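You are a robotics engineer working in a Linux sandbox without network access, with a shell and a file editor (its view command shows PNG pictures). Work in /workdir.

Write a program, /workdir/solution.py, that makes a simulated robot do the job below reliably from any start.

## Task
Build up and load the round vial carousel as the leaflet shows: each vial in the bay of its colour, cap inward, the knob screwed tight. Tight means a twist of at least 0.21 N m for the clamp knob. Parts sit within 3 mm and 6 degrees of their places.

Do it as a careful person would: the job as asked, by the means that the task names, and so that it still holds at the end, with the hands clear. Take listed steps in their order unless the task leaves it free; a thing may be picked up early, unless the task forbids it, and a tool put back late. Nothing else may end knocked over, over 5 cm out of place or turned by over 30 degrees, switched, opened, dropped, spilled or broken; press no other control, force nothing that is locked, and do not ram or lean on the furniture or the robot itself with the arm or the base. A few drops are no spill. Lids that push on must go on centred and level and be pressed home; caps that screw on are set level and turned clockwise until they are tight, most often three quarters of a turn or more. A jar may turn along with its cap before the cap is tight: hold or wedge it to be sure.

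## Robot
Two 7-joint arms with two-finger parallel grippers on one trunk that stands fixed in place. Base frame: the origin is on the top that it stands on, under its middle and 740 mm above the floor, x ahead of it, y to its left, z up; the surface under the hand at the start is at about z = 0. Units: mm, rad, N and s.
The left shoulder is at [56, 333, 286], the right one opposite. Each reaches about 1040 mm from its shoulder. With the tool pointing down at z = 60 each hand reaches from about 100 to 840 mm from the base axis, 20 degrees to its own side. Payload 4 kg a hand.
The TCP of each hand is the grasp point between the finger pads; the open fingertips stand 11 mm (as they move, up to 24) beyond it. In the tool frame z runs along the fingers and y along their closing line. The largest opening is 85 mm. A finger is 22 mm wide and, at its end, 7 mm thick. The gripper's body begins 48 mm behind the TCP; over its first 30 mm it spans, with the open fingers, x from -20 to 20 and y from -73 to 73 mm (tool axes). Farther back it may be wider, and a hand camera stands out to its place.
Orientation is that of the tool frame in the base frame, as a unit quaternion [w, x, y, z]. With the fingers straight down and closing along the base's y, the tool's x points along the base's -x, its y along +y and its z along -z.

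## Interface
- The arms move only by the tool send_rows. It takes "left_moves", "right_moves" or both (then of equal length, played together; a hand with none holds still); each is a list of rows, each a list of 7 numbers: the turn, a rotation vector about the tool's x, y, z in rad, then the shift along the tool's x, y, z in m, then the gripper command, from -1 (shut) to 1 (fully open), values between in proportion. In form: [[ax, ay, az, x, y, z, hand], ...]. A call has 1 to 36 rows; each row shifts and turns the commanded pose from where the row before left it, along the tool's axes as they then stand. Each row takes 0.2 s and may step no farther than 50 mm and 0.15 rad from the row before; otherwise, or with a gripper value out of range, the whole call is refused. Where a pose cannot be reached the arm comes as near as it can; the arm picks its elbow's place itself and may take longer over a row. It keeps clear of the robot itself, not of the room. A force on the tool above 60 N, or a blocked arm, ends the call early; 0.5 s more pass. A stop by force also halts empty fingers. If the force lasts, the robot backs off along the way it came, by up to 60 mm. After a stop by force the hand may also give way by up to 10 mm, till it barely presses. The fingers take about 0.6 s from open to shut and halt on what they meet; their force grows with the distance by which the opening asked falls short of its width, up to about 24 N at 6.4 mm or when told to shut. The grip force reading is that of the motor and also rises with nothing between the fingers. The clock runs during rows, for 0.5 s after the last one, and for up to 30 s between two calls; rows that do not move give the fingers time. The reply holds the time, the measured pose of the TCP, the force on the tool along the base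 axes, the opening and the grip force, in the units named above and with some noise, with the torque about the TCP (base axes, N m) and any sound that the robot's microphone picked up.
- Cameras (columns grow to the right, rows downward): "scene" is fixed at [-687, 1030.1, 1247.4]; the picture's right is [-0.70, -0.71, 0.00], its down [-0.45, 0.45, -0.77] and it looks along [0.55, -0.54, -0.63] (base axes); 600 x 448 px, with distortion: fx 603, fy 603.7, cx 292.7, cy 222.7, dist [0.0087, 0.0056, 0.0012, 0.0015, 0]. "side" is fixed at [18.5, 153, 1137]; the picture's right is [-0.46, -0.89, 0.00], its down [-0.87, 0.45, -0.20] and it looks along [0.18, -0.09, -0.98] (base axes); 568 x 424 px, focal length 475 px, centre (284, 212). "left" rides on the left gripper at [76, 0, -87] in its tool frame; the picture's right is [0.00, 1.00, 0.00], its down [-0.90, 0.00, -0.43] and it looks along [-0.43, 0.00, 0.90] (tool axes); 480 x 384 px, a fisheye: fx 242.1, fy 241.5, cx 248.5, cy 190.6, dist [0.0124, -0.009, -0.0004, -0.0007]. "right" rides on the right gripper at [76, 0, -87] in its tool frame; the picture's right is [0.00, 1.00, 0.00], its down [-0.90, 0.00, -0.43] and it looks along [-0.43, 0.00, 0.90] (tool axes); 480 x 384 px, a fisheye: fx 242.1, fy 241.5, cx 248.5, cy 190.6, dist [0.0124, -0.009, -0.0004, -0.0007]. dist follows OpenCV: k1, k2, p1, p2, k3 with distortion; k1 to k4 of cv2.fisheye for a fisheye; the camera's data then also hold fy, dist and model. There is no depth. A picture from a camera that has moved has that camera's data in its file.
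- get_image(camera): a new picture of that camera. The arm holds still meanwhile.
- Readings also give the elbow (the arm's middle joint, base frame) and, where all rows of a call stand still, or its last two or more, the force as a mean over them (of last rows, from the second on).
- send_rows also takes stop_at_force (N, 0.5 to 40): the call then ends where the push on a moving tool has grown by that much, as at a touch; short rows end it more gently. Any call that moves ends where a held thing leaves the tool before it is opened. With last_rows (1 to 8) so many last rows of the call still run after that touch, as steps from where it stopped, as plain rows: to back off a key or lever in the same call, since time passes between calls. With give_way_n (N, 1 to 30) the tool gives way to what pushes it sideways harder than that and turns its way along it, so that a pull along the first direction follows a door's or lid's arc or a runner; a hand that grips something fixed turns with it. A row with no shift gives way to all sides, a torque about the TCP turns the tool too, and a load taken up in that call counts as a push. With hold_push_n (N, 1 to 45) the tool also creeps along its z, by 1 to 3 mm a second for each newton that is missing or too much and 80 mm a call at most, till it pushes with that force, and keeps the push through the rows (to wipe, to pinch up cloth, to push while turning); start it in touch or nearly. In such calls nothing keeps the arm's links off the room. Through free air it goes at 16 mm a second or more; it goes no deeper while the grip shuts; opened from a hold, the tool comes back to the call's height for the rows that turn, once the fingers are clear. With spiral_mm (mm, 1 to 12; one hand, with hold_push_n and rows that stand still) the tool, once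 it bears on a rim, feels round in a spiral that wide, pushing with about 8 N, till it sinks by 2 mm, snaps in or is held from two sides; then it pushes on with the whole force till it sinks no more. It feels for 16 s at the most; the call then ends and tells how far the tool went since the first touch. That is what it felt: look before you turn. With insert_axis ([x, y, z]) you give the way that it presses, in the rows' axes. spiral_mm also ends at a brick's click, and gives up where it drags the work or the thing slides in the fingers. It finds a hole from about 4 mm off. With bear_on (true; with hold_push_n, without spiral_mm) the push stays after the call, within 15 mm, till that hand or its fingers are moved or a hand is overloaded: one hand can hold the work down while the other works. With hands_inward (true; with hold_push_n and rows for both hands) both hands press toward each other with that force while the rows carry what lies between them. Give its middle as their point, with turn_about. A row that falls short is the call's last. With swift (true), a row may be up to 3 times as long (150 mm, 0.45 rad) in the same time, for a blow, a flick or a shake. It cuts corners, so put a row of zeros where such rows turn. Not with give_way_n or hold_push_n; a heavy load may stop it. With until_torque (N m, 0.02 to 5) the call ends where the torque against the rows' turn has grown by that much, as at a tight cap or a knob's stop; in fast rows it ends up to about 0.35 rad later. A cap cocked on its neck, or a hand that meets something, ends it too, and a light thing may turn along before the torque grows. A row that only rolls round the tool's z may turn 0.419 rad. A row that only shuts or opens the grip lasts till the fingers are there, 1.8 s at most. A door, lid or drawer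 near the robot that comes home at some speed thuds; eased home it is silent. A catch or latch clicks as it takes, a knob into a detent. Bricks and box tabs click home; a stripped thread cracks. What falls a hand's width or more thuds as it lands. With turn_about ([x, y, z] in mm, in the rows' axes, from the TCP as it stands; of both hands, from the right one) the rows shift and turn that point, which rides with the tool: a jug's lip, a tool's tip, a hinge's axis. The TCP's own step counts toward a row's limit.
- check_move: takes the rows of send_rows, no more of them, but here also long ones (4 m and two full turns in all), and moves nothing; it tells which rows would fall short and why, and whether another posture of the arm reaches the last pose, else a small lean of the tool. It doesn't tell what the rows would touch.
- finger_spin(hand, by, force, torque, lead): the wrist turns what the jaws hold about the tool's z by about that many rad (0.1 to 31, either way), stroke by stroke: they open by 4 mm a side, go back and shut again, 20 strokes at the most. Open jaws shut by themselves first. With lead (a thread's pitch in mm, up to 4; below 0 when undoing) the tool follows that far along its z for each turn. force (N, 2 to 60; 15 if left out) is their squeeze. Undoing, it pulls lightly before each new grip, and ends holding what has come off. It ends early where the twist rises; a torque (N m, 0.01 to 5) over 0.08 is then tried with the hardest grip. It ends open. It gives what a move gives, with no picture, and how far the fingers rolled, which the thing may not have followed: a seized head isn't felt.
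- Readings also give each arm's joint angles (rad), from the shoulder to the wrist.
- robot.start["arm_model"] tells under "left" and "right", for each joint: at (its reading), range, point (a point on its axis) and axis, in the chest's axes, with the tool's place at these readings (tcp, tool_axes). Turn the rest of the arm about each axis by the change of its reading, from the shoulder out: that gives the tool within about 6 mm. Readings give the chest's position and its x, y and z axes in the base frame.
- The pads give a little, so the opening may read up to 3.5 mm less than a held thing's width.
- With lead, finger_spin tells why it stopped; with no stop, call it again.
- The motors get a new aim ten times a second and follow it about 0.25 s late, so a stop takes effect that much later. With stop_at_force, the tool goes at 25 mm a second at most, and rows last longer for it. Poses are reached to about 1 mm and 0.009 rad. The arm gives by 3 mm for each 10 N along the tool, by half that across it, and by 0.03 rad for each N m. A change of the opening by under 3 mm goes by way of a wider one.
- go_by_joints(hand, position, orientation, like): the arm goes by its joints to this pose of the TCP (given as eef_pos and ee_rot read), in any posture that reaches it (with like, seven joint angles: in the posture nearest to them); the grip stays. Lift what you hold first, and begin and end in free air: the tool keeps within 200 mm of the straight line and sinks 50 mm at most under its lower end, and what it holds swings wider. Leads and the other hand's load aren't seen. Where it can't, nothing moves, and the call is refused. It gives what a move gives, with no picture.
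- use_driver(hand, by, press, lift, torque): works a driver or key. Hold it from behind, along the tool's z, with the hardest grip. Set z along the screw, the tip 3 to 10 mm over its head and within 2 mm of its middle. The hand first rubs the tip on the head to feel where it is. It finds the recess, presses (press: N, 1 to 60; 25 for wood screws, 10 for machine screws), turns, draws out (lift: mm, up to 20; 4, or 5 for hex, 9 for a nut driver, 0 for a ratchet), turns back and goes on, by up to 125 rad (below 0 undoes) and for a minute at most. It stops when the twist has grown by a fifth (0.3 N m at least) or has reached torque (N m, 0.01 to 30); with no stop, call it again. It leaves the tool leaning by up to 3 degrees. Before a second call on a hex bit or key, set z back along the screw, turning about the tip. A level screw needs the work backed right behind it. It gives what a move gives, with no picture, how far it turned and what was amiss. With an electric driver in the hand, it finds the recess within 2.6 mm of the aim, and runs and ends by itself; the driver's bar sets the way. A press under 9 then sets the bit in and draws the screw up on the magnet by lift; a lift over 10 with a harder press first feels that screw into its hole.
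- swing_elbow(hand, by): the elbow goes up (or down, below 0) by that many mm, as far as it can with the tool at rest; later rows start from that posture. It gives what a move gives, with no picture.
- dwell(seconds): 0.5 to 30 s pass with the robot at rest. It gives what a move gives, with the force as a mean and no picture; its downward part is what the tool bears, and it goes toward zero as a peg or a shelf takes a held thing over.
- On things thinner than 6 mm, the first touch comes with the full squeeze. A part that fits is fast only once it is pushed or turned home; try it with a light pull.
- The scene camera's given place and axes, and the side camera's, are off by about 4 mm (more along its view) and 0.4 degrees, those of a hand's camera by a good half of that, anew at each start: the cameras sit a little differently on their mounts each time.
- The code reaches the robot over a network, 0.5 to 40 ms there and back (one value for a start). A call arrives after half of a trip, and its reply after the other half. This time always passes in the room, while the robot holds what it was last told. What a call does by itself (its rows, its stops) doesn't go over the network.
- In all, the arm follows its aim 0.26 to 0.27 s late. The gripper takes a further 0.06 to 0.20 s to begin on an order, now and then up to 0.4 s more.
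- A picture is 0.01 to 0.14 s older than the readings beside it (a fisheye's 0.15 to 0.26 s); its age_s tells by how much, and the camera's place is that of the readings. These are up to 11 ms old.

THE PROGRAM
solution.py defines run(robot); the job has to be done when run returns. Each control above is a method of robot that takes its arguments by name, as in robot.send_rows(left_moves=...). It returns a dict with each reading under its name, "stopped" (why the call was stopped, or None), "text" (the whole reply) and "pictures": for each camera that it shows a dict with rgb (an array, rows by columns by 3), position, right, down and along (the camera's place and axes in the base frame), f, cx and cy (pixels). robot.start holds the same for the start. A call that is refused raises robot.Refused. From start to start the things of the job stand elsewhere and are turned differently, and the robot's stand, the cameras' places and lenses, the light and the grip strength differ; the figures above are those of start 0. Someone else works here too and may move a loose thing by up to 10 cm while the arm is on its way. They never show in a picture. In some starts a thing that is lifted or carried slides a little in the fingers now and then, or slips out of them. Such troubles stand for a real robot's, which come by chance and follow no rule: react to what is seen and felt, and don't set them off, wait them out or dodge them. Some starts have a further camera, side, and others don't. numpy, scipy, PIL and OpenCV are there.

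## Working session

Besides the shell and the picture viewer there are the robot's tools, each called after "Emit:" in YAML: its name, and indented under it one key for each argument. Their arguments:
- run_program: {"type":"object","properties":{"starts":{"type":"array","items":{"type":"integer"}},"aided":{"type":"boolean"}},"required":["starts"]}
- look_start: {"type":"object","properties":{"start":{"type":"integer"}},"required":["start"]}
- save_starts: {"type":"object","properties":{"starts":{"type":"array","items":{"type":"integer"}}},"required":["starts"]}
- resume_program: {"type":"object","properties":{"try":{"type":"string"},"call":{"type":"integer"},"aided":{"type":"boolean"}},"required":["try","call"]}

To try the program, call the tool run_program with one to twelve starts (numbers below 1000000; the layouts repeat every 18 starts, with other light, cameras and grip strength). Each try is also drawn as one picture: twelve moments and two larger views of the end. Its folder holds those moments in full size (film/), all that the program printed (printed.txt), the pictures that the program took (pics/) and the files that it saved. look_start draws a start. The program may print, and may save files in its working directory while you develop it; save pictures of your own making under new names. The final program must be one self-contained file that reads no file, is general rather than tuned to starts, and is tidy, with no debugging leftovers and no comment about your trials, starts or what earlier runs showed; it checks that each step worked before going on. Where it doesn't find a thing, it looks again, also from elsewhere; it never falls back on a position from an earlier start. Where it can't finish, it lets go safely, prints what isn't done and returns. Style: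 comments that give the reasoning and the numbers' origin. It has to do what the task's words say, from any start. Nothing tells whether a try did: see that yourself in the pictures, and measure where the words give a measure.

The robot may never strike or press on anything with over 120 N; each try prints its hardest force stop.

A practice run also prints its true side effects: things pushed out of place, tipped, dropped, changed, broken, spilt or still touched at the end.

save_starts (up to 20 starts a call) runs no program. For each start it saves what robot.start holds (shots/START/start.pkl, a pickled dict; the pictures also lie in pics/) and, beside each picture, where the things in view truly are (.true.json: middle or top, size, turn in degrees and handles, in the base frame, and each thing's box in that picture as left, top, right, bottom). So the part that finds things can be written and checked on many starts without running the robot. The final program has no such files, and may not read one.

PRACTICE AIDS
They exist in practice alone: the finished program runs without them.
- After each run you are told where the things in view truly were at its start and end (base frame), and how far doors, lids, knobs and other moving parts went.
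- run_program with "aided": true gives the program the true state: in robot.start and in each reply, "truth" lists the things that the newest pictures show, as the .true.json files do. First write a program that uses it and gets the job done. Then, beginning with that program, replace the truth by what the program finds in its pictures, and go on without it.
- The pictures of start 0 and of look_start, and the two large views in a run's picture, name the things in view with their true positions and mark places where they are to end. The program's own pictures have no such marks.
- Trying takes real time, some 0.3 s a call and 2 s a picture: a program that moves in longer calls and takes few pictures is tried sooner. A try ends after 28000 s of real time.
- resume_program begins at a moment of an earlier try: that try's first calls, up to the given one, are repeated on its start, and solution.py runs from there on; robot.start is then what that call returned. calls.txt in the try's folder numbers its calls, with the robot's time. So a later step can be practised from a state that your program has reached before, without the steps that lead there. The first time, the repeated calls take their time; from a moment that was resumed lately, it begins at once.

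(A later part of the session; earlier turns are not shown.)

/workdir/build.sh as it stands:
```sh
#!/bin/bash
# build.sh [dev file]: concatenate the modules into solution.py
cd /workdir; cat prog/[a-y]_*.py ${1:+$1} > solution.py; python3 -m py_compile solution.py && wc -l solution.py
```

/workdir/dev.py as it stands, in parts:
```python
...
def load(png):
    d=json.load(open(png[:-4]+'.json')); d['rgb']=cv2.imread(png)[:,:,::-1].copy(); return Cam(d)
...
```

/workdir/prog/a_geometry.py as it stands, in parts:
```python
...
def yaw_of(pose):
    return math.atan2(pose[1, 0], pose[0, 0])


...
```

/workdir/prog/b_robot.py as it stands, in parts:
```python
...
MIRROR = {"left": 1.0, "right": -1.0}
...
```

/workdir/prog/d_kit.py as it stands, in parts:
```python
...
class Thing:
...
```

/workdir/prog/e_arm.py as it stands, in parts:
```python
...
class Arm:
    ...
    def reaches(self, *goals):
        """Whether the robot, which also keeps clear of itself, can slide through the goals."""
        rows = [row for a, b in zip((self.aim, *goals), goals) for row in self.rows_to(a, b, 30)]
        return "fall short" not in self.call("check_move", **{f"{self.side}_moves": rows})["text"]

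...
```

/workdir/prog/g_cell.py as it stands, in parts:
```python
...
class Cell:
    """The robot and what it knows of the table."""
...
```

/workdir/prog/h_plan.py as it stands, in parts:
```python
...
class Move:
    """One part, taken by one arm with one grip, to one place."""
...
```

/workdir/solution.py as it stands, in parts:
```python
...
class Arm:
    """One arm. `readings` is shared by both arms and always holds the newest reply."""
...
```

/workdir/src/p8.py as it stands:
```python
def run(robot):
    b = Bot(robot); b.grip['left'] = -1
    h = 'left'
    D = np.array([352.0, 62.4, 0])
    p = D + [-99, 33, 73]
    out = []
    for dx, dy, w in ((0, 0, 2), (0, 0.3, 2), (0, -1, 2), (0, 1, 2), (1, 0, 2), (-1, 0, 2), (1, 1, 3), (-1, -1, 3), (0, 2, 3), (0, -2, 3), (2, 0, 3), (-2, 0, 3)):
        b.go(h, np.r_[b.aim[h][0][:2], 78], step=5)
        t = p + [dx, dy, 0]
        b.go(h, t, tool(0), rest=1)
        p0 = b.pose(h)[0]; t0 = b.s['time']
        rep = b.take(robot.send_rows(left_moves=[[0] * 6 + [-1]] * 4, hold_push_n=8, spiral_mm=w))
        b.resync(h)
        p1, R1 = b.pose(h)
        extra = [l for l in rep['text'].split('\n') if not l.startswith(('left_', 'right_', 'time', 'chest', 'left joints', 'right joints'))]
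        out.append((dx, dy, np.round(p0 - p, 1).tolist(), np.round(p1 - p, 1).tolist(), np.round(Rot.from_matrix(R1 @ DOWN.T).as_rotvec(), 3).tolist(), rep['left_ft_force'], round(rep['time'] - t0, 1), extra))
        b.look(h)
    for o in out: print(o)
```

```bash
cd /workdir && cat prog/f_*.py prog/g_*.py
```

```text
# ---------------------------------------------------------------------------------------------
# What stands on the table
# ---------------------------------------------------------------------------------------------

class Plan:
    """A level grid over part of the table, for looking at pictures from straight above."""

    def __init__(self, x, y, step):
        self.corner, self.step = np.array([x[0], y[0]], float), step
        self.xy = np.stack(np.meshgrid(np.arange(*x, step), np.arange(*y, step), indexing="ij"), -1)

    def at(self, z):
        return np.dstack([self.xy, np.full(self.xy.shape[:2], z)])

    def place(self, index):
        return self.corner + self.step * np.array(np.unravel_index(index, self.xy.shape[:2]))


def guess_disc(views):
    """The disc's rough pose from its four patches of colour, or None.

    Each bay is 60 mm square, 91 mm from the middle and about 80 % colour. The vials and the
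    leaflet's drawings have the same colours but are much smaller.
    """
    plan = Plan((0, 750), (-700, 900), 3.0)
    top, patches = plan.at(DISC_TOP), []
    tints = np.array([view.shade(top)[..., :2] * view.sees(top)[..., None] for view in views])
    for tint in COLOURS.values():  # the nearest two colours are 0.42 apart
        match = np.clip((0.32 - length(tints - tint).min(0)) / 0.12, 0, 1)
        patches.append(cv2.blur(match.astype(np.float32), (19, 19)))
    best, pose = 1.0, None  # more than one whole bay has to be seen
    for yaw in np.arange(0, 2 * PI, PI / 45):
        offsets = [91 / plan.step * (turn("z", yaw) @ bay)[:2, 0] for bay in BAYS.values()]
        score = sum(cv2.warpAffine(patch, np.float32([[1, 0, -y], [0, 1, -x]]), patch.shape[::-1])
                    for patch, (x, y) in zip(patches, offsets))
        if score.max() > best:
            best, pose = score.max(), flat(*plan.place(score.argmax()), yaw)
    return pose


def calibrate(views, disc):
    """How a hand's camera truly sits, and where that arm then finds the disc.

    A wrong mount shifts the disc differently in each view as the hand turns, so views from
    several sides tell the two apart. The mount is known to about 2.5 mm and 0.005 rad.
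    """
    found = []
    for view in views:
        pose, _ = search(DISC_EDGES, disc, [view], 14, 1.5, np.arange(-3, 4) * 0.012)
        pose, share, count = refine(DISC_STRIPS, pose, [view], slack=(3, 3, 3, 0, 0, 0.1))
        if share > 0.6 and count > 60:
            found.append((view, visible(DISC_STRIPS, pose, view), pose))
    if len(found) < 2:
        raise Trouble("the disc is in too few pictures")
    matches = [match(rows, pose, view, 1.25) for view, rows, pose in found]
    scale = np.array([2.5, 2.5, 2.5, 0.005, 0.005, 0.005, 3.0, 3.0, 0.02])

    def unpack(change):
        values = change * scale
        return twist(values[:6]), shift(*values[6:8]) @ disc @ turn("z", values[8])

    def misfits(change):
        mount, pose = unpack(change)
        for view in views:
            view.pose = view.given @ mount
        return np.concatenate([misfit(m, pose, view) for m, (view, _, _) in zip(matches, found)]
                              + [0.8 * change[:6], 0.1 * change[6:]])

    change = least_squares(misfits, np.zeros(9), loss="soft_l1", f_scale=0.3).x
    misfits(change)
    matches = [match(rows, unpack(change)[1], view, 1.25) for view, rows, _ in found]
    change = least_squares(misfits, change, loss="cauchy", f_scale=0.4).x
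    misfits(change)
    return unpack(change)


def table_shade(views, disc):
    """The bare table's shade in one camera's pictures, taken round the disc."""
    ring = carry(disc, np.array([(*p, 0) for r in (165, 190, 230) for p in circle(r, 90)]))
    solids = moved(disc, [DISC_SOLID])
    shades = np.vstack([sample(v.shades, v.project(ring))[v.sees(ring, solids)] for v in views])
    blue = shades[length(shades[:, :2] - TABLE_BLUE) < 0.09]
    return np.median(blue, 0) if len(blue) else np.r_[TABLE_BLUE, 4.9]


def bare(views, places):
    """At which places some view shows the table itself, be it in shadow."""
    found = np.zeros(places.shape[:-1], bool)
    for view in views:
        shade = view.shade(places)
        found |= view.sees(places) & (length(shade[..., :2]) < 0.05) & (np.abs(shade[..., 2] + 0.15) < 0.55)
    return found


def propose(kind, views, plan, base, count, solids):
    """The most likely poses, outside the solids, of a thing whose foot is at the height `base`.

    All views are laid over the plan at the height of its top face. Edges that truly lie at that
    height fall on the same place from every view, and all others smear. The face's outline and
    its shade are then tried at every place and turn.
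    """
    level = kind.patch[0][2]
    top = plan.at(base + level)
    layers, total = 0.0, 0.003  # this much worth is a view from about 700 mm
    for view in views:
        seen = cv2.erode(view.sees(top[::4, ::4], margin=3).astype(np.float32), None)
        worth = (view.worth(top) * cv2.resize(seen, top.shape[1::-1]))[..., None]
        field = edge_field(sample(view.image, view.project(top)), 0.6)
        layers, total = layers + worth * np.dstack([field, view.shade(top)]), total + worth
    layers = layers / total
    layers = np.dstack([layers[..., :2], kind.likeness(layers[..., 2:])]).astype(np.float32)

    outline = kind.edges[(np.abs(kind.edges[:, 2] - level) < 2.5) & (np.abs(kind.edges[:, 5]) < 0.6)]
    reach = length(outline[:, :2]).max()
    half, sector = int(reach / plan.step) + 2, 2 * PI / kind.ways
    yaws = np.linspace(0, sector, math.ceil(sector * reach / 1.5 / plan.step), endpoint=False)
    best, best_yaw = np.zeros(top.shape[:2], np.float32), np.zeros(top.shape[:2])
    for yaw in yaws:
        rows, patch = placed(turn("z", yaw), outline), carry(turn("z", yaw), np.array(kind.patch, float))
        angle = 2 * np.arctan2(rows[:, 4], -rows[:, 3])
        terms = ((rows, np.cos(angle)), (rows, np.sin(angle)), (patch, 0.6))
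        score = 0.0
        for k, (places, weights) in enumerate(terms):
            kernel = np.zeros((2 * half + 1, 2 * half + 1), np.float32)
            np.add.at(kernel, tuple(np.round(places[:, :2].T / plan.step).astype(int) + half), weights)
            score = score + cv2.filter2D(layers[..., k], -1, kernel / len(places), borderType=0)
        best_yaw[score > best] = yaw
        best = np.maximum(best, score)
    poses = []
    while len(poses) < count and best.max() > 0.4:
        peak = best.argmax()
        pose = flat(*plan.place(peak), best_yaw.flat[peak], base)
        best[length(plan.xy - plan.place(peak)) < 22] = 0
        if not solids or distance_to(solids, pose[:3, 3] + (0, 0, 5)) > 0:
            poses.append(pose)
    return poses


def locate(kind, pose, views, span, swing, solids=()):
    """Fit a thing that is within `span` mm and `swing` rad of the pose. Gives its pose, and a
    rating: about 0.6 for the thing itself, and under 0.35 for anything else."""
    patch = carry(pose, np.array(kind.patch, float))
    worths = np.array([(view.worth(patch) * view.sees(patch, solids)).mean() for view in views])
    views = [views[k] for k in np.argsort(-worths)[:4] if worths[k] > 0.02 * worths.max()]
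    if not views:
        return pose, 0.0
    step = max(1.0, span / 8)
    steps = round(swing * length(kind.edges[:, :2]).max() / step / 1.5)
    pose, strength = search(kind.edges, pose, views, span, step, np.linspace(-swing, swing, 2 * steps + 1)
                            if steps else [0.0], solids)
    pose, share, _ = refine(kind.edges, pose, views, solids)
    patch = carry(pose, np.array(kind.patch, float))
    worths = np.array([view.worth(patch) * view.sees(patch, solids) for view in views]) + 1e-9
    shade = np.average([view.shade(patch) for view in views], (0, 1), worths[..., None] * np.ones(3))
    return pose, (strength + share) / 2 * kind.likeness(shade)


SURE = 0.38  # the least rating that counts as found


def find(kind, views, plan, count, solids, base=0.0):
    """The poses of up to `count` things of a kind, outside the solids."""
    fits = [locate(kind, pose @ turn("z", flip), views, 2 * plan.step + 2, 0.2 / plan.step, solids)
            for pose in propose(kind, views, plan, base, count + 3, solids)
            for flip in ((0, PI) if kind.ways == 1 else (0,))]
    poses = []
    for pose, rating in sorted(fits, key=lambda fit: -fit[1]):
        if rating > SURE and all(apart(pose, other) > 15 for other in poses):
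            poses.append(pose)
    return poses[:count]


def furniture(views):
    """The table top and what stands round it, placed by the table's far and left edges: a wall
    runs along the far one, and lockers 330 mm deep stand 100 mm from the left one."""
    plan = Plan((-100, 1100), (-700, 1200), 5.0)
    top = cv2.morphologyEx(bare(views, plan.at(0)).astype(np.uint8), cv2.MORPH_OPEN, np.ones((3, 3)))
    far = plan.xy[top.sum(1) > 15, 0, 0].max(initial=0)
    left = plan.xy[0, top.sum(0) > 15, 1].max(initial=0)
    every = (-3000, 3000)
    return (far, left), [box(every, every, (-100, 0)), box((far + 3, 3000), every, (0, 3000)),
                         box((far - 325, 3000), (left + 85, 3000), (0, 3000))]


# ---------------------------------------------------------------------------------------------
# The two arms over the table: looking round and getting about
# ---------------------------------------------------------------------------------------------

# What each hand looks at first: (ahead of the disc, to the hand's own side of it), from how far,
# and which way the camera faces. The three views of the disc from three sides calibrate it.
SURVEY = [((0, 0), 240, 0), ((170, 200), 330, 0), ((60, 270), 330, PI / 2), ((0, 0), 240, PI / 2),
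          ((-200, 100), 330, PI), ((-200, 330), 330, PI), ((0, 0), 240, PI)]
ALL_ROUND = np.arange(12) * PI / 6


class Cell:
    """The robot and what it knows of the table."""

    def __init__(self, robot):
        readings = dict(robot.start)
        self.robot = robot
        self.arms = [Arm(robot, side, readings) for side in ("right", "left")]
        self.disc, self.corner = None, None
        self.fixed, self.things, self.views = list(MAST), [], []

    def other(self, arm):
        return self.arms[1 - self.arms.index(arm)]

    def loose(self, kind):
        return [thing for thing in self.things if thing.kind is kind and not thing.seat]

    def solids(self, but=None):
        """Everything but the arms, what they hold, and one more thing."""
        absent = [but] + [arm.load for arm in self.arms]
        return (self.fixed + moved(self.disc, [DISC_SOLID, POST_SOLID])
                + [solid for thing in self.things if thing not in absent for solid in thing.solids()])

    def set_disc(self, pose):
        self.disc = pose
        for thing in self.things:
            if thing.seat:
                thing.pose = pose @ thing.seat.pose

    def go(self, arm, joints, solids=()):
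        other = self.other(arm)
        way = joints is not None and arm.route(joints, self.solids() + other.solids(other.joints) + list(solids))
        if not way:
            raise Trouble(f"the {arm.side} arm has no free way")
        for stop in way:
            arm.swing(stop)

    def park(self, arm):
        if np.abs(arm.parked - arm.joints).max() > 0.15:
            self.go(arm, arm.parked)

    def look_at(self, arm, point, distance, yaws):
        """A view of a point from about straight above, or None if this arm can't get one."""
        other = self.other(arm)
        solids, postures = self.solids() + other.solids(other.parked), []
        for pitch, yaw in product((0, 0.3, -0.3, 0.6), yaws):
            hand = pointing(yaw, pitch)
            eye = point - distance * hand[:3, :3] @ (-0.2, 0, 0.98)  # this keeps the fingers out of sight
            joints = posture(arm.side, shift(*eye) @ hand @ shift(*-CAMERA_AT))
            if (joints is not None and arm.clearance(joints, solids, arm.width)[0] > 20
                    and not hidden(MAST + column_of(arm.side), point[None], eye, 10)[0]):
                postures.append((8 * abs(pitch) + length(joints - arm.joints), joints))
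        for _, joints in sorted(postures, key=lambda choice: choice[0])[:3]:
            with attempt():
                self.park(other)
                self.go(arm, joints)
                return arm.look()
        return None

    def plan_round(self, middle, reach, step=2.0):
        """A plan of the table within reach of a point."""
        high = np.minimum(middle[:2] + reach, self.corner)
        return Plan((max(middle[0] - reach, 0), high[0]), (middle[1] - reach, high[1]), step)

    def orient(self):
        """Find the disc and the furniture before anything moves."""
        pictures = dict(self.robot.start["pictures"])
        for _ in range(3):
            views = [View(picture) for picture in pictures.values()]
            self.disc = guess_disc(views)
            if self.disc is not None:
                break
            pictures = {name: self.robot.get_image(camera=name)["pictures"][name] for name in pictures}
        else:
            raise Trouble("the disc is nowhere to be seen")
        for view in views:
            view.table = table_shade([view], self.disc)
        self.corner, solids = furniture(views)
        self.fixed += solids

    def survey(self):
        """Look over the whole work place with both hands, and calibrate their cameras."""
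        known = self.fixed
        # Until it has been seen, the table may be covered 85 mm high, with a leaflet all along its back.
        slope = shift(self.corner[0] - 230) @ turn("y", 0.6)
        self.fixed = known + [box((-3000, 3000), (-3000, 3000), (0, 85)),
                              box((0, 200), (-3000, 3000), (0, 325), frame=slope)]
        for arm in self.arms:
            side = MIRROR[arm.side]
            views = [self.look_at(arm, self.disc[:3, 3] + (x, side * y, 0), distance,
                                  side * yaw + np.array([0, -0.4, 0.4])) for (x, y), distance, yaw in SURVEY]
            views = [view for view in views if view]
            arm.mount, self.disc = calibrate(views, self.disc)
            arm.table = table_shade(views, self.disc)
            for view in views:
                view.table = arm.table
            self.views += views
        self.fixed = known

    def add(self, kind, count, views, plan, base=0.0):
        """Add up to `count` things of a kind that the views show and that aren't known yet."""
        things = [Thing(kind, pose) for pose in find(kind, views, plan, count, self.solids(), base)]
        self.things += things
        return things

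    def add_fins(self, rack, views):
        """The fins that stand in the rack's slots, each whichever way round it is."""
        for slot in RACK_SLOTS:
            fits = [locate(FIN, rack.pose @ slot @ way, views, 3, 0, rack.solids()) for way in RACK.turns()]
            pose, rating = max(fits, key=lambda fit: fit[1])
            if rating > SURE:
                self.things.append(Thing(FIN, pose))

    def take_stock(self):
        """Find everything in the survey's views, the large and the distinct things first."""
        coarse, fine = (self.plan_round(self.disc[:3, 3], 480, step) for step in (4.0, 2.0))
        if not self.add(LEAFLET, 1, self.views, coarse):
            raise Trouble("the leaflet, which the arms have to keep clear of, was not found")
        for rack in self.add(RACK, 1, self.views, coarse):
            self.add_fins(rack, self.views)
        cradle = [solid for kind in VIALS.values() for vial in self.add(kind, 1, self.views, fine, CRADLE_HEIGHT)
                  for solid in moved(vial.pose, [CRADLE_SOLID])]
        self.fixed += cradle
        for kind, count in ((SPIDER, 1), (COLLAR, 1), (STOP, 4), (KNOB, 1)):
            self.add(kind, count, self.views, fine)

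    def views_of(self, point, distance=260):
        """Views of a place from up to three sides, by whichever arm can get them."""
        views = []
        for arm in sorted(self.arms, key=lambda arm: length(arm.tool[:3, 3] - point)):
            for sector in ALL_ROUND.reshape(3, 4):
                view = self.look_at(arm, point, distance, sector)
                views += [view] if view else []
            if len(views) > 1:
                break
        return views

    def look_for(self, kind, count, near):
        """Look again for things that aren't where they were: first round that place, within the
        100 mm that somebody may have moved them, and then all over the work place."""
        places = [near] + [self.disc[:3, 3] + (x, y, 0) for x in (-180, 130) for y in (230, -230)]
        found = []
        for place in places:
            views, plan = self.views_of(place * (1, 1, 0)), self.plan_round(place, 200)
            if kind is FIN:
                self.things = [t for t in self.things if t.seat or t.kind not in (FIN, RACK)]
                for rack in self.add(RACK, 1, views, self.plan_round(place, 260, 4.0)):
                    self.add_fins(rack, views)
                found = self.loose(FIN)
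            for base in (CRADLE_HEIGHT, 0.0) if kind in VIALS.values() else (0.0,):
                if len(found) < count and kind is not FIN:
                    found += self.add(kind, count - len(found), views, plan, base)
            if len(found) >= count:
                return

    def see_disc(self, views, span=5.0):
        """The disc is loose, and any push may shift or turn it; so it is measured again and again."""
        solids = [solid for thing in self.things if thing.seat for solid in thing.solids()]
        solids += [solid for arm in self.arms if arm.load
                   for solid in moved(arm.tool @ arm.held, arm.load.kind.solids)]
        yaws = np.linspace(-span, span, 11) / 100
        pose, _ = search(DISC_EDGES, self.disc, views, span, span / 5, yaws, solids)
        pose, share, count = refine(DISC_EDGES, pose, views, solids)
        if share > 0.5 and count > 40:
            self.set_disc(pose)
        return share > 0.5 and count > 40

    def find_disc(self):
        views = self.views_of(self.disc[:3, 3], 330)
        guess = guess_disc(views) if views else None
        if guess is not None:
            self.disc = guess
        if guess is None or not (self.see_disc(views, 12.0) and self.see_disc(views)):
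            raise Trouble("the disc was not found again")
```

```bash
cd /workdir && cat prog/h_*.py prog/i_*.py
```

```text
# ---------------------------------------------------------------------------------------------
# Choosing the arm and the grip
# ---------------------------------------------------------------------------------------------

# Near its own base an arm can't point straight down, so the hand may lean about the line on
# which its fingers close. That leaves the pads flat on the part.
PITCHES = np.array([0, 0.2, -0.2, 0.4, -0.4, 0.6, -0.6, 0.8, -0.8])
HOVER = 70.0    # from this far back along its fingers, a hand has the part in the middle of its picture
CARRY = 66.0    # a carried part's foot passes 11 mm over the seated fins and end stops
RELEASE = 0.6   # of the gap: a vial is let go with the fingers 1.6 mm from the fins


@dataclass
class Move:
    """One part, taken by one arm with one grip, to one place."""
    cost: float
    part: Thing
    choice: tuple         # the indices of the arm, the pitch and the grip's yaw
    turned: float         # by how much the part ends turned in its place, where that looks the same
    seat: Seat = None     # where it goes,
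    spot: np.ndarray = None  # or else where on the table it is set down, to be taken anew


class Planner:
    def __init__(self, cell):
        self.cell = cell
        self.failures = {}  # for each part, how often each choice has gone wrong

    def efforts(self, part, pose, above, gap):
        """How awkward it is to hold the part at a pose, for each arm, pitch and yaw of the grip;
        infinite where the arm can't, or would touch something on the way in or out."""
        cell, kind = self.cell, part.kind
        table = np.full((2, len(PITCHES), len(kind.grip_yaws())), np.inf)
        beside = MAST + [s for thing in cell.things for s in thing.solids()
                         if not thing.seat and thing is not part and thing.kind is not RACK]
        for a, arm in enumerate(cell.arms):
            solids = cell.solids(part) + cell.other(arm).solids(cell.other(arm).parked)
            for (p, pitch), (w, yaw) in product(enumerate(PITCHES), enumerate(kind.grip_yaws())):
                tool = pose @ kind.grip(yaw, pitch)
                ends = [posture(arm.side, end) for end in
                        (tool @ shift(z=-HOVER), tool, shift(z=above - pose[2, 3]) @ tool)]
                if any(end is None for end in ends) or np.abs(np.diff(ends, axis=0)).max() > 0.7:
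                    continue
                way = np.r_[np.linspace(ends[0], ends[1], 4), np.linspace(ends[1], ends[2], 3)[1:]]
                if arm.clearance(way, solids, kind.width + gap).min() > 0.5:
                    room = arm.clearance(way, beside, kind.width + gap).min()
                    limits = np.maximum(np.abs(ends) - JOINT_RANGE + 0.15, 0).max()
                    table[a, p, w] = abs(pitch) + max(0, 15 - room) / 8 + 4 * limits
        return table

    def taking(self, part):
        table = self.efforts(part, part.pose, CARRY, part.kind.gap)
        for choice, count in self.failures.get(part, {}).items():
            table[choice] += count
        return table

    def putting(self, part, seat):
        table = self.efforts(part, self.cell.disc @ seat.pose, seat.above, RELEASE * part.kind.gap)
        if part.kind is KNOB:
            table[:, 1:] = np.inf  # it is screwed on about the hand's own axis
        return table

    def failed(self, move):
        counts = self.failures.setdefault(move.part, {})
        counts[move.choice] = counts.get(move.choice, 0) + 1

    def best(self, part, taking, putting, **goal):
        """The easiest grip that serves at both ends. A part that looks the same from several
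        sides may go into its place any of these ways round."""
        total = taking[..., :, None] + putting[..., None, :]
        if part.kind.ways == 1:
            total += np.where(np.eye(2), 0, np.inf)
        for a, arm in enumerate(self.cell.arms):
            total[a] += 0.3 * (np.abs(arm.joints - arm.parked).max() < 0.15)  # changing arms takes time
        a, p, taken, put = np.unravel_index(total.argmin(), total.shape)
        yaws = part.kind.grip_yaws()
        return Move(total.min(), part, (a, p, taken), yaws[put] - yaws[taken], **goal)

    def by_way_of_table(self, part, taking, putting):
        """A move to a free spot from which the part can be taken to its seat, or None."""
        cell = self.cell
        reach = length(part.kind.edges[:, :2]).max() + 25
        spots = cell.plan_round(cell.disc[:3, 3], 340, 30.0).at(0).reshape(-1, 3)
        round_them = spots[:, None] + [(*p, 0) for r in (reach / 3, reach) for p in circle(r, 12)]
        free = bare(cell.views, round_them).all(1)
        free &= distance_to(cell.solids(part), spots + (0, 0, reach + 1)) > reach
        free &= distance_to([s for thing in cell.things for s in thing.solids()], spots) > reach
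        # Spots are tried from those where the arms are most at ease, 400 mm from their bases.
        ease = sum(np.abs(length(spots[:, :2] - shoulder_of(arm.side)[:2]) - 400) for arm in cell.arms)
        moves = []
        for spot, yaw in product(spots[free][np.argsort(ease[free])], (0, PI / 2)[:1 + (part.kind.ways < 4)]):
            pose = flat(*spot[:2], yaw)
            there = self.efforts(part, pose, CARRY, part.kind.gap)
            move = self.best(part, taking, there, spot=pose)
            move.cost += self.best(part, there, putting).cost
            moves += [move] if move.cost < np.inf else []
            if len(moves) > 3:
                break
        return min(moves, key=lambda move: move.cost, default=None)

    def next_move(self, seats, later):
        """The next move towards one of the seats. The parts are shared out over these and the
        `later` seats of their kind, so that no awkward part is left with a seat it can't reach."""
        kind = seats[0].kind
        seats, parts = [s for s in seats if s.kind is kind], self.cell.loose(kind)
        every = seats + [seat for seat in later if seat.kind is kind]
        takings = [self.taking(part) for part in parts]
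        puttings = [self.putting(parts[0], seat) for seat in every]
        moves = [[self.best(part, taking, putting, seat=seat) for seat, putting in zip(every, puttings)]
                 for part, taking in zip(parts, takings)]
        costs = np.minimum([[move.cost for move in row] for row in moves], 50)
        shares = [(i, j) for i, j in zip(*linear_sum_assignment(costs + 0.1 * costs ** 2)) if j < len(seats)]
        for i, j in sorted(shares or [(0, 0)], key=lambda share: costs[share]):
            if costs[i, j] < 50:
                return moves[i][j]
            move = kind is not FIN and self.by_way_of_table(parts[i], takings[i], puttings[j])
            if move:
                return move
        raise Trouble(f"no grip was found for the {kind.name}")


# ---------------------------------------------------------------------------------------------
# The job
# ---------------------------------------------------------------------------------------------

TIGHT = 0.33  # N m: the 0.21 that is asked for, and half as much again for the reading's error


class Job:
    def __init__(self, robot):
        self.cell = Cell(robot)
        self.planner = Planner(self.cell)
        self.steps = leaflet_steps()
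        self.tight = False

    def open_seats(self, seats):
        return [seat for seat in seats if all(thing.seat is not seat for thing in self.cell.things)]

    def take(self, arm, part, grip):
        """Look at the part from close by, grip it and lift it."""
        cell, kind = self.cell, part.kind
        cell.park(cell.other(arm))
        if abs(arm.opening - kind.width - kind.gap) > 0.1:
            arm.set_opening(kind.width + kind.gap)
        cell.go(arm, posture(arm.side, part.pose @ grip @ shift(z=-HOVER)))
        holders = [s for thing in cell.things if thing.kind is RACK for s in thing.solids()]
        pose, rating = locate(kind, part.pose, [arm.look()], 6, 0.1 * (kind is not KNOB), holders)
        if rating < SURE:
            cell.things.remove(part)
            cell.look_for(kind, 1, part.pose[:3, 3])
            raise Trouble(f"the {kind.name} was no longer in its place")
        part.pose = pose
        tool = pose @ grip
        near = tool @ shift(z=-(kind.solids[0][1][2] * 2 - kind.low + 6))
        if not arm.reaches(near, tool, shift(z=CARRY - pose[2, 3]) @ tool):
            raise Trouble(f"the {arm.side} arm can't reach the {kind.name} that way")
        blocked = arm.slide(near, pace=15)
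        arm.settle(near, 0.6)
        blocked = blocked or arm.slide(shift(*tool[:3, 3] - near[:3, 3]) @ arm.aim, pace=5, stop_at_force=6)
        if not blocked:
            arm.settle(tool, 0.6)
            before = arm.tool
            arm.set_opening(0)
        if blocked or not self.grips(arm, kind):
            arm.set_opening(kind.width + kind.gap)
            arm.slide(tool @ shift(z=-HOVER), pace=15)
            raise Trouble(f"the fingers did not close on the {kind.name}")
        # The pads centre the part and square it up; only its place along them remains as it was seen.
        off = (inverse(tool) @ before)[:3, 3]
        arm.load, arm.held = part, shift(-off[0], 0, -off[2]) @ inverse(grip)
        arm.slide(shift(z=12) @ arm.aim, pace=4)
        arm.slide(shift(z=CARRY - pose[2, 3] - 12) @ arm.aim, pace=15)
        self.check_load(arm)

    @staticmethod
    def grips(arm, kind):
        """The pads give, so the opening reads up to 3.5 mm under the part's width."""
        return max(kind.width - 4, 0.8) < arm.width < kind.width + 2.5

    def check_load(self, arm):
        if not self.grips(arm, arm.load.kind):
            part, arm.load = arm.load, None
            self.cell.things.remove(part)
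            raise Trouble(f"the {part.kind.name} slipped out of the fingers")

    def lower(self, arm, goal, rim):
        """Lower the held part into its place. Tells whether it went all the way in."""
        def height():
            return (arm.tool @ arm.held)[2, 3] - goal[2, 3]

        depth = rim - goal[2, 3]
        ready = shift(z=depth + 3) @ goal @ inverse(arm.held)
        if not arm.slide(ready, pace=8, stop_at_force=6):
            arm.settle(ready, 0.3)
            arm.slide(shift(z=-depth - 6) @ arm.aim, pace=1.5, stop_at_force=4)
        if 1.5 < height() < depth + 2:
            # The slots leave 0.3 mm a side, less than the arm's scatter, so the part is felt in.
            # One that has started in only needs a push; feeling round would drag the disc.
            feel = {"spiral_mm": 2.5} if height() > depth - 3 else {}
            arm.send(arm.still(4), hold_push_n=8, insert_axis=(-arm.tool[2, :3]).tolist(), **feel)
            arm.aim = arm.tool
        self.check_load(arm)
        return height() < 1.5

    def let_go(self, arm):
        part, arm.load = arm.load, None
        part.pose = arm.tool @ arm.held
        arm.set_opening(part.kind.width + RELEASE * part.kind.gap)
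        arm.slide(arm.tool @ shift(z=-25), pace=6)
        arm.slide(arm.aim @ shift(z=25 - HOVER), pace=15)

    def fit(self, arm, seat, turned):
        """Bring the held part over its seat, measure the disc from there, and lower the part."""
        cell = self.cell
        for _ in range(5):
            over = shift(z=seat.above - seat.pose[2, 3]) @ cell.disc @ seat.pose @ turn("z", turned)
            over = over @ inverse(arm.held)
            if length(over[:3, 3] - arm.tool[:3, 3]) > 5:
                cell.go(arm, posture(arm.side, over))
            self.check_load(arm)
            if not cell.see_disc([arm.look()]):
                cell.find_disc()
                continue
            if self.lower(arm, cell.disc @ seat.pose @ turn("z", turned), seat.rim):
                return
            arm.slide(shift(z=over[2, 3] - arm.tool[2, 3]) @ arm.tool, pace=8)
        raise Trouble(f"the {seat.name} would not go in")

    def set_down(self, arm, pose, rim):
        """Stand the held part on the table, or back in its holder."""
        over = shift(z=CARRY - pose[2, 3]) @ pose @ inverse(arm.held)
        self.cell.go(arm, posture(arm.side, over))
        self.check_load(arm)
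        part = arm.load
        self.lower(arm, pose, rim)
        self.let_go(arm)
        part.pose = flat(*part.pose[:2, 3], yaw_of(part.pose), pose[2, 3])

    def carry_out(self, move):
        cell, part = self.cell, move.part
        a, p, w = move.choice
        arm = cell.arms[a]
        self.take(arm, part, part.kind.grip(part.kind.grip_yaws()[w], PITCHES[p]))
        if not move.seat:
            self.set_down(arm, move.spot @ turn("z", move.turned), 0)
            return
        self.fit(arm, move.seat, move.turned)
        if part.kind is KNOB:
            self.screw_on(arm)
        self.let_go(arm)
        part.seat = move.seat
        view = arm.look()
        cell.see_disc([view])
        cell.set_disc(cell.disc)
        pose, rating = locate(part.kind, part.pose, [view], 3, 0, moved(cell.disc, [DISC_SOLID]))

    def bracing(self, arm, sweep):
        """The pose in which the other arm's shut fingertips best press on the disc, between two
        bays and leaning away from the hand that turns the knob."""
        cell, holder = self.cell, self.cell.other(arm)
        solids, choices = cell.solids() + arm.solids(arm.joints) + sweep, []
        for bay, side, lean, yaw in product(BAYS.values(), (55, -55), (0.5, 0.7, -0.5, -0.7), ALL_ROUND):
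            corner = 11 * abs(math.sin(lean))  # of the fingertips, which touches first
            place = carry(cell.disc @ bay, np.array([[112.0, side, DISC_TOP + corner]]))[0]
            tool = shift(*place) @ pointing(yaw, lean) @ shift(z=-fingertip(0))
            ends = [posture(holder.side, shift(z=z) @ tool) for z in (6, 45)]
            if all(end is not None for end in ends) and holder.clearance(ends, solids, 0).min() > 2:
                room = holder.clearance(ends, MAST + arm.solids(arm.joints) + sweep, 0).min()
                limits = (JOINT_RANGE - np.abs(ends)).min()
                choices.append((min(room, 40) + 100 * min(limits, 0.3) - 20 * abs(lean), tool))
        return [tool for _, tool in sorted(choices, key=lambda choice: -choice[0])]

    def screw_on(self, arm):
        """Turn the knob tight. The disc would turn along, so the other hand holds it down."""
        cell, holder = self.cell, self.cell.other(arm)
        axis = shift(*arm.tool[:3, 3])
        sweep = [cylinder(85, (40, 90), axis), cylinder(115, (65, 210), axis)]  # of the turning hand
        holder.set_opening(0)
        for tool in self.bracing(arm, sweep)[:4]:
            with attempt():
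                cell.go(holder, posture(holder.side, shift(z=45) @ tool), sweep)
                holder.slide(shift(z=-4) @ tool, pace=4, stop_at_force=4)
                if abs(holder.tool[2, 3] - tool[2, 3]) < 3:
                    break
                holder.slide(shift(z=45) @ tool, pace=8)
        else:
            raise Trouble("the other hand found no place to hold the disc")
        # 15 N at 125 mm from the middle hold several times the knob's twist by friction.
        holder.send(holder.still(4), hold_push_n=15, insert_axis=(-holder.tool[2, :3]).tolist(), bear_on=True)
        # The thread has a pitch of 1.25 mm and takes about five and a half turns.
        for _ in range(6):
            reply = arm.call("finger_spin", hand=arm.side, by=25, force=20, torque=TIGHT, lead=1.25)
            if reply["stopped"]:
                break
        arm.aim = arm.tool
        self.tight = "torque" in (reply["stopped"] or "")
        holder.aim = holder.tool
        holder.slide(shift(z=45) @ holder.tool, pace=8)
        cell.park(holder)

    def do_step(self, number):
        seats, later = self.steps[number], sum(self.steps[number + 1:], [])
        troubles = 0
        while self.open_seats(seats):
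            if troubles > 8:
                raise Trouble(f"the {self.open_seats(seats)[0].name} is not in its place")
            troubles += 1
            move = None
            try:
                kind = self.open_seats(seats)[0].kind
                if not self.cell.loose(kind):
                    self.cell.look_for(kind, 1, self.cell.disc[:3, 3])
                if not self.cell.loose(kind):
                    raise Trouble(f"no {kind.name} was found")
                move = self.planner.next_move(self.open_seats(seats), later)
                self.carry_out(move)
                troubles = 0 if move.seat else troubles
            except Trouble as trouble:
                print(f"Trouble: {trouble}")
                if move:
                    self.planner.failed(move)
                for arm in self.cell.arms:
                    if arm.load:
                        self.set_down(arm, arm.load.pose, arm.load.pose[2, 3] + 9 * (arm.load.kind is FIN))

    def run(self):
        self.cell.orient()
        self.cell.survey()
        self.cell.take_stock()
        for number in range(len(self.steps)):
            self.do_step(number)
        for arm in self.cell.arms:
            self.cell.park(arm)


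def run(robot):
    with attempt():
        Job(robot).run()
```

```bash
cd /workdir && cat lab.py src/dev_survey.py t9.py t8.py mock.py; ls runs; ls runs/*016* | head -30
```

```text
import glob,pickle,time,json,os,sys
exec(''.join(open(f).read() for f in sorted(glob.glob('/workdir/prog/[a-y]_*.py'))))
np.set_printoptions(precision=2,suppress=True,linewidth=160)
STARTS=[0,1,2,3,4,5,7,8,10,11,12,13,14,15,17]
def save(name,rgb,z=1):
    rgb=np.clip(rgb,0,255).astype(np.uint8)
    if z!=1: rgb=cv2.resize(rgb,None,fx=z,fy=z,interpolation=cv2.INTER_CUBIC)
    cv2.imwrite('/workdir/tmp/'+name+'.png',np.ascontiguousarray(rgb[:,:,::-1]) if rgb.ndim==3 else rgb)
def up(a): return a[::-1,::-1]   # plan array -> picture with +x up and +y left
def mont(ims,nc=2):
    ims=list(ims); h=max(i.shape[0] for i in ims); w=max(i.shape[1] for i in ims)
    ims=[np.dstack([i]*3) if i.ndim==2 else i for i in ims]
    ims=[np.pad(i,((0,h-i.shape[0]+2),(0,w-i.shape[1]+2),(0,0))) for i in ims]
    while len(ims)%nc: ims.append(ims[0]*0)
    return np.vstack([np.hstack(ims[i:i+nc]) for i in range(0,len(ims),nc)])
def survey(s,cal=True):
    d=pickle.load(open(glob.glob(f'/workdir/runs/01[56]_start{s}/survey.pkl')[0],'rb'))
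    V={side:[View(p,blocks=moved(t,hand_solids(w))) for p,t,w in [v for v in d[side] if v]] for side in MIRROR}
    cache=f'/workdir/tmp/cal{s}.pkl'
    if cal:
        if not os.path.exists(cache):
            pickle.dump({side:calibrate(V[side],d['disc']) for side in MIRROR},open(cache,'wb'))
        C=pickle.load(open(cache,'rb'))
        for side in MIRROR:
            for v in V[side]: v.pose=v.given@C[side][0]
            t=table_shade(V[side],C[side][1])
            for v in V[side]: v.table=t
        return V,C['left'][1],d
    return V,d['disc'],d
def things(s):
    out={}
    for f in glob.glob(f'/workdir/shots/{s}/pics/*.true.json'):
        for t in json.load(open(f))['things']: out[(t['name'],tuple(t['centre']))]=t
    return list(out.values())
def pz(p): return np.r_[p[:3,3],np.degrees(yaw_of(p))]
def draw(view,items,z=2):
    im=cv2.resize(np.clip(view.image,0,255).astype(np.uint8),None,fx=z,fy=z,interpolation=cv2.INTER_CUBIC)
    for rows,pose,*solids in items:
        r=visible(rows,pose,view,*solids)
        for p in view.project(carry(pose,r[:,:3])): cv2.circle(im,tuple(np.round(((p+0.5)*z-0.5)*8).astype(int)),5,(255,255,0),-1,cv2.LINE_AA,3)
    return im
def loadview(png,mount=np.eye(4),width=85):
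    d=json.load(open(png[:-4]+'.json')); d['rgb']=cv2.imread(png)[:,:,::-1].copy()
    v=View(d,mount)
    cam=np.eye(4); cam[:3]=np.array([[0,1,0],[-0.9026,0,-0.4305],[-0.4305,0,0.9026],CAMERA_AT]).T
    v.tool=v.given@inverse(cam); v.blocks=moved(v.tool,hand_solids(width)); return v
def pics(run,cam='*',s='*'):
    d=glob.glob(f'/workdir/runs/{run:03d}_start{s}')[0]
    return [f for f in sorted(glob.glob(f'{d}/pics/*_{cam}.png')) if not os.path.basename(f).startswith('000')]
def crop(view,point,half,z,items=()):
    c=view.project(np.array(point,float)); im=draw(view,items,z); im=np.pad(im,((half*z,half*z),(half*z,half*z),(0,0)))
    u,v=np.clip(np.round(c*z).astype(int),0,[480*z,384*z]); return im[v:v+2*half*z,u:u+2*half*z]
from mock import Mock
def stocked(s,fresh=False):
    """A cell as it is after the survey, on the kinematic stand-in."""
    V,disc,d=survey(s); m=Mock(globals(),s); m.start['pictures']=d['start']; c=Cell(m); c.orient(); c.disc=disc; c.views=V['right']+V['left']
    f=f'/workdir/tmp/stock{s}.pkl'; K={k.name:k for k in [FIN,STOP,COLLAR,SPIDER,KNOB,RACK,LEAFLET,*VIALS.values()]}
    if fresh or not os.path.exists(f):
        c.take_stock(); pickle.dump(([(t.kind.name,t.pose) for t in c.things],c.fixed),open(f,'wb'))
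    T,c.fixed=pickle.load(open(f,'rb')); c.things=[Thing(K[n],p) for n,p in T]
    for a in c.arms: a.readings.update(m.set(a.side,drawn_in(a.side,MIRROR[a.side]*PI/3,0)))
    return c
import pickle, time
def run(robot):
    t0 = time.time()
    cell = Cell(robot)
    x, y = cell.disc[:2, 3]
    out = {'disc': cell.disc}
    for side in ('left', 'right'):
        arm = cell.arms[side]; m = MIRROR[side]
        cell.park(cell.other(arm))
        views = []
        for (dx, dy), dist, yaw in (((0, 0), 240, 0), ((170, 200), 330, 0), ((60, 270), 330, PI / 2), ((0, 0), 240, PI / 2), ((-200, 100), 330, PI), ((-200, 330), 330, PI), ((0,0), 240, PI)):
            v = cell.look_at(arm, (x + dx, y + m * dy, 0), dist, m * yaw + np.array([0, -0.4, 0.4]))

            views.append(None if v is None else (arm.readings['pictures'][side], arm.tool, arm.width))
        out[side] = views
    out['start'] = robot.start['pictures']
    pickle.dump(out, open('survey.pkl', 'wb'))
    print(round(time.time() - t0))
from lab import *
from multiprocessing import Pool
import io,contextlib
def job(s):
    c=stocked(s); J=Job(c.robot); J.cell=c; J.planner=P=Planner(c); out=f'{s}: '; t=time.time(); last=None
    def at(arm,tool):
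        for a in c.arms: a.readings.update(c.robot.set(a.side,a.parked if a is not arm else posture(a.side,tool)))
    for n,seats in enumerate(J.steps):
        while J.open_seats(seats):
            if not c.loose(J.open_seats(seats)[0].kind): out+='MISSING '; break
            try: m=P.next_move(J.open_seats(seats),sum(J.steps[n+1:],[]))
            except Trouble as e: out+=f'!!{e} '; break
            a,p,w=m.choice; arm=c.arms[a]; k=m.part.kind; g=k.grip(k.grip_yaws()[w],PITCHES[p])
            out+=f"{k.name[:2]}{'RL'[a]}{PITCHES[p]:+.1f}".replace('+0.0','')+(f'({m.cost:.1f})' if m.cost>1.2 else '')+('' if m.seat else f'>{m.spot[:2,3].round()}')+' '
            if arm is not last: at(None,None)
            last=arm; o=c.other(arm); goal=(c.disc@m.seat.pose if m.seat else m.spot)@turn('z',m.turned)
            arm.readings[arm.side+'_width']=k.width+k.gap
            if not arm.route(posture(arm.side,m.part.pose@g@shift(z=-HOVER)),c.solids()+o.solids(o.joints)): out+='NOROUTE1 '
            at(arm,shift(z=CARRY-m.part.pose[2,3])@m.part.pose@g); arm.load=m.part; arm.held=inverse(g); arm.readings[arm.side+'_width']=k.width
            if not arm.route(posture(arm.side,shift(z=(m.seat.above if m.seat else CARRY)-goal[2,3])@goal@g),c.solids()+o.solids(o.joints)): out+='NOROUTE2 '
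            if k is KNOB and m.seat:
                at(arm,goal@g); ax=shift(*arm.tool[:3,3]); sw=[cylinder(85,(40,90),ax),cylinder(115,(65,210),ax)]; B=J.bracing(arm,sw); o.readings[o.side+'_width']=0
                out+=f'brace{len(B)} '+(f"{(B[0][:2,3]-c.disc[:2,3]).round()} route {len(o.route(posture(o.side,shift(z=45)@B[0]),c.solids()+arm.solids(arm.joints)+sw) or [])} " if B else '')
            arm.load=None; m.part.seat=m.seat; m.part.pose=goal; at(arm,goal@g@shift(z=-HOVER))
    return out+f't {time.time()-t:.0f}'
if __name__=='__main__':
    for r in Pool(2).imap(job,[int(a) for a in sys.argv[1:]] or STARTS): print(r,flush=True)
from lab import *
from multiprocessing import Pool
def job(s):
    t=time.time(); c=stocked(s,True); TT=things(s); err={}
    for th in c.things:
        name={'fin':'bay fin'}.get(th.kind.name,th.kind.name.replace(' vial',' cap vial'))
        T=[np.array(t['centre'][:2]) for t in TT if t['name']==name]
        if T: err.setdefault(name[-4:],[]).append(min(length(q-th.pose[:2,3]) for q in T))
    return f"{s} corner {np.array(c.corner)-c.disc[:2,3]} n {len(c.things)} "+' '.join(f'{k}:{len(v)}/{max(v):.1f}' for k,v in err.items())+f" finyaw {np.ptp([pz(t.pose)[3] for t in c.loose(FIN)]):.1f} {pz(c.loose(FIN)[0].pose)[3]:.0f} vial {[round(pz(c.loose(k)[0].pose)[3]) for k in VIALS.values() if c.loose(k)]} knob {pz(c.loose(KNOB)[0].pose)[:2].round()} t {time.time()-t:.0f}"
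if __name__=='__main__':
    for r in Pool(2).imap(job,STARTS): print(r)
"""Kinematic stand-in for the robot, to catch crashes before a real try."""
import pickle,numpy as np
class Mock:
    class Refused(Exception): pass
    def __init__(s,G,start):
        s.G=G; s.start=pickle.load(open(f'/workdir/shots/{start}/start.pkl','rb')); s.r=dict(s.start); s.t=0
    def set(s,side,q):
        T=s.G['forward'](side,q)[2]; x,y,z,w=s.G['Rotation'].from_matrix(T[:3,:3]).as_quat()
        s.r.update({side+'_eef_pos':T[:3,3].tolist(),side+'_ee_rot':[w,x,y,z],side+'_joint angles':list(q),'stopped':None,'time':s.t})
        return dict(s.r)
    def go_by_joints(s,hand,position,orientation,like):
        s.t+=np.abs(np.array(like)-s.r[hand+'_joint angles']).max()/0.37+1
        print('   go',hand,np.round(position),np.round(like,2))
        return s.set(hand,np.array(like))
    def get_image(s,camera): return dict(s.r)
002_start0
003_start0
004_start0
005_start0
006_start0
007_start0
008_start0
009_start0
010_start0
011_start0
012_start0
013_start0
014_start0
014_start12
014_start3
015_start0
015_start12
015_start3
016_start1
016_start10
016_start11
016_start13
016_start14
016_start15
016_start17
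016_start2
016_start4
016_start5
016_start7
016_start8
runs/016_start1:
calls.txt
film
film.png
pics
printed.txt
solution.py
survey.pkl

runs/016_start10:
calls.txt
film
film.png
pics
printed.txt
solution.py
survey.pkl

runs/016_start11:
calls.txt
film
film.png
pics
printed.txt
solution.py
survey.pkl

runs/016_start13:
calls.txt
film
```

View /workdir/start0/pics/000_side.png

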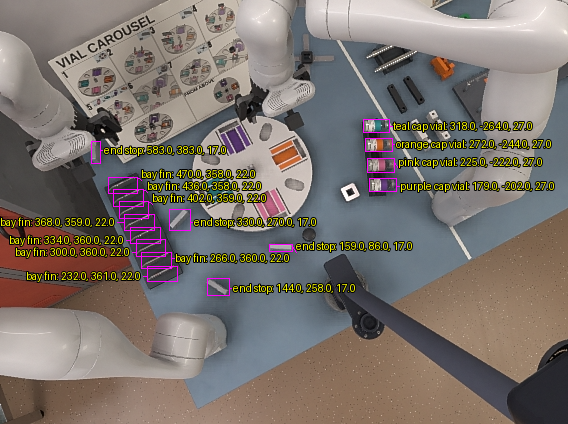

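```bash
cd /workdir && cat > src/dev_log.py <<'EOF'


# ---- development logging ----
import pickle, time, traceback, builtins, functools
np.set_printoptions(precision=1, suppress=True, linewidth=200)
LOG = open('log.txt', 'w')
N = [0, 0.0]
def log(*a):
    LOG.write(' '.join(str(x) for x in a) + '\n'); LOG.flush()
def print(*a):
    builtins.print(f'[{N[0]}]', *a); log('PRINT', *a)
def pz(p): return np.r_[p[:3, 3], np.degrees(yaw_of(p))]
def short(x):
    if isinstance(x, np.ndarray): return str(pz(x)) if x.shape == (4, 4) else str(x) if x.size < 8 else f'arr{x.shape}'
    if isinstance(x, (Kind, Seat)): return x.name
    if isinstance(x, Thing): return x.kind.name + str(pz(x.pose))
    if isinstance(x, Arm): return x.side
    if isinstance(x, Move): return f'Move({short(x.part)} {tuple(int(c) for c in x.choice)} cost {x.cost:.1f} -> {short(x.seat or x.spot)})'
    if isinstance(x, (float, np.floating)): return f'{x:.2f}'
    if isinstance(x, (tuple, list)): return '(' + ' '.join(short(y) for y in x) + ')' if len(x) < 5 else f'list{len(x)}'
    if isinstance(x, (View, Plan, Job, Cell, Planner)): return ''
    return str(x)
class Proxy:
    def __init__(s, r): s.r = r; s.start = r.start; s.Refused = r.Refused
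    def __getattr__(s, name):
        def f(**k):
            N[0] += 1
            try: r = getattr(s.r, name)(**k)
            except s.Refused as e: log(f'   #{N[0]} {name} REFUSED {e}'); raise
            side = k.get('hand') or k.get('camera') or ('left' if 'left_moves' in k else 'right')
            o = {a: (len(v) if 'moves' in a else v) for a, v in k.items() if a not in ('position', 'orientation', 'like', 'hand', 'insert_axis')}
            N[1] = r.get('time', N[1])
            tail = ''
            if name == 'check_move': tail = r['text'][:200].replace('\n', ' | ') if 'fall short' in r['text'] else ''
            elif side in MIRROR and name != 'get_image':
                tail = f"p{np.array(r[side+'_eef_pos'])} F{np.array(r[side+'_ft_force'])} w{r[side+'_width']} g{r[side+'_grip_force']}"
                if name == 'finger_spin' or 'hold_push_n' in k or r.get('stopped'): tail += ' | ' + ' | '.join(l for l in r['text'].split('\n') if not l.startswith(('left_', 'right_', 'chest', 'time')))[:400]
                elif 'sound' in r['text']: tail += ' | ' + ' | '.join(l for l in r['text'].split('\n') if 'sound' in l)
            log(f"   #{N[0]} t{N[1]:.0f} {name} {o} {tail}")
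            return r
        return f
def trace(owner, name, before=True):
    f = getattr(owner, name) if owner else globals()[name]
    @functools.wraps(f)
    def g(*a, **k):
        if before: log(f'> {name}', *[short(x) for x in a])
        t = time.process_time(); r = f(*a, **k)
        if r is not None or not before: log(f'< {name}', *([] if before else [short(x) for x in a[:2]]), '=', short(r), f'cpu{time.process_time()-t:.1f}')
        return r
    setattr(owner, name, g) if owner else globals().__setitem__(name, g)
KINDS = {k.name: k for k in [FIN, STOP, COLLAR, SPIDER, KNOB, RACK, LEAFLET, *VIALS.values()]}
SHOTS = []
_look = Arm.look
def look(self):
    v = _look(self)
    SHOTS.append(dict(n=N[0], side=self.side, mount=self.mount, table=self.table, tool=self.tool, width=self.width, held=self.held, load=self.load and self.load.kind.name))
    pickle.dump(SHOTS, open('shots.pkl', 'wb'))
    return v
Arm.look = look
STATES = {}
def snapshot(job):
    c = job.cell; seats = sum(job.steps, [])
    STATES[N[0]] = dict(disc=c.disc, corner=c.corner, fixed=c.fixed, things=[(t.kind.name, t.pose, seats.index(t.seat) if t.seat else None) for t in c.things],
                        arms=[(a.aim, a.opening, a.mount, a.table) for a in c.arms])
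    pickle.dump(STATES, open('states.pkl', 'wb'))
def restore(job, s):
    c = job.cell; seats = sum(job.steps, [])
    c.disc, c.corner, c.fixed = s['disc'], s['corner'], s['fixed']
    c.things = [Thing(KINDS[n], p, None if k is None else seats[k]) for n, p, k in s['things']]
    for a, v in zip(c.arms, s['arms']): a.aim, a.opening, a.mount, a.table = v
_carry = Job.carry_out
def carry_out(self, move):
    log(f'STATE {N[0]} t{N[1]:.0f}', short(move)); snapshot(self); return _carry(self, move)
Job.carry_out = carry_out
for o, names in ((Job, 'take lower let_go fit set_down screw_on'), (Cell, 'look_for find_disc')):
    for n in names.split():
        if hasattr(o, n): trace(o, n)
_take_stock = Cell.take_stock
def take_stock(self):
    _take_stock(self); log('STOCK', len(self.things), *[short(t) for t in self.things]); trace(None, 'locate', False)
Cell.take_stock = take_stock
_see = Cell.see_disc
def see_disc(self, *a):
    r = _see(self, *a); log('  see_disc', r, pz(self.disc)); return r
Cell.see_disc = see_disc
_run = run
def run(robot):
    t = time.time()
    try: _run(Proxy(robot))
    except Exception: log(traceback.format_exc()); builtins.print(traceback.format_exc()[-600:])
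    builtins.print(f'calls {N[0]} robot time {N[1]:.0f} real {time.time()-t:.0f}')
EOF
./build.sh src/dev_log.py; head -c 600 runs/016_start1/calls.txt; ls runs/016_start1/pics | head -30; grep -n "fall short" src/*.py | head
```

```text
1672 solution.py
1 3.5 s go_by_joints
2 5.9 s go_by_joints
3 8.5 s go_by_joints
4 10.9 s go_by_joints
5 11.0 s get_image
6 13.2 s go_by_joints
7 13.2 s get_image
8 15.7 s go_by_joints
9 15.7 s get_image
10 18.5 s go_by_joints
11 18.6 s get_image
12 25.1 s go_by_joints
13 25.1 s get_image
14 28.9 s go_by_joints
15 29.0 s get_image
16 31.9 s go_by_joints
17 31.9 s get_image
18 33.9 s go_by_joints
19 39.3 s go_by_joints
20 42.5 s go_by_joints
21 45.7 s go_by_joints
22 45.7 s get_image
23 47.7 s go_by_joints
24 47.8 s get_image
25 50.5 s go_by_joints
26 50.6 s get_image
27 53.1 s go_by_joints
28 53.2 s get_image
2000_left.json
000_left.png
000_right.json
000_right.png
000_scene.json
000_scene.png
000_side.json
000_side.png
007_left.json
007_left.png
009_left.json
009_left.png
011_left.json
011_left.png
014_left.json
014_left.png
017_left.json
017_left.png
019_left.json
019_left.png
022_left.json
022_left.png
029_right.json
029_right.png
031_right.json
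031_right.png
033_right.json
033_right.png
036_right.json
036_right.png
src/dev_log.py:34:            if name == 'check_move': tail = r['text'][:200].replace('\n', ' | ') if 'fall short' in r['text'] else ''
```

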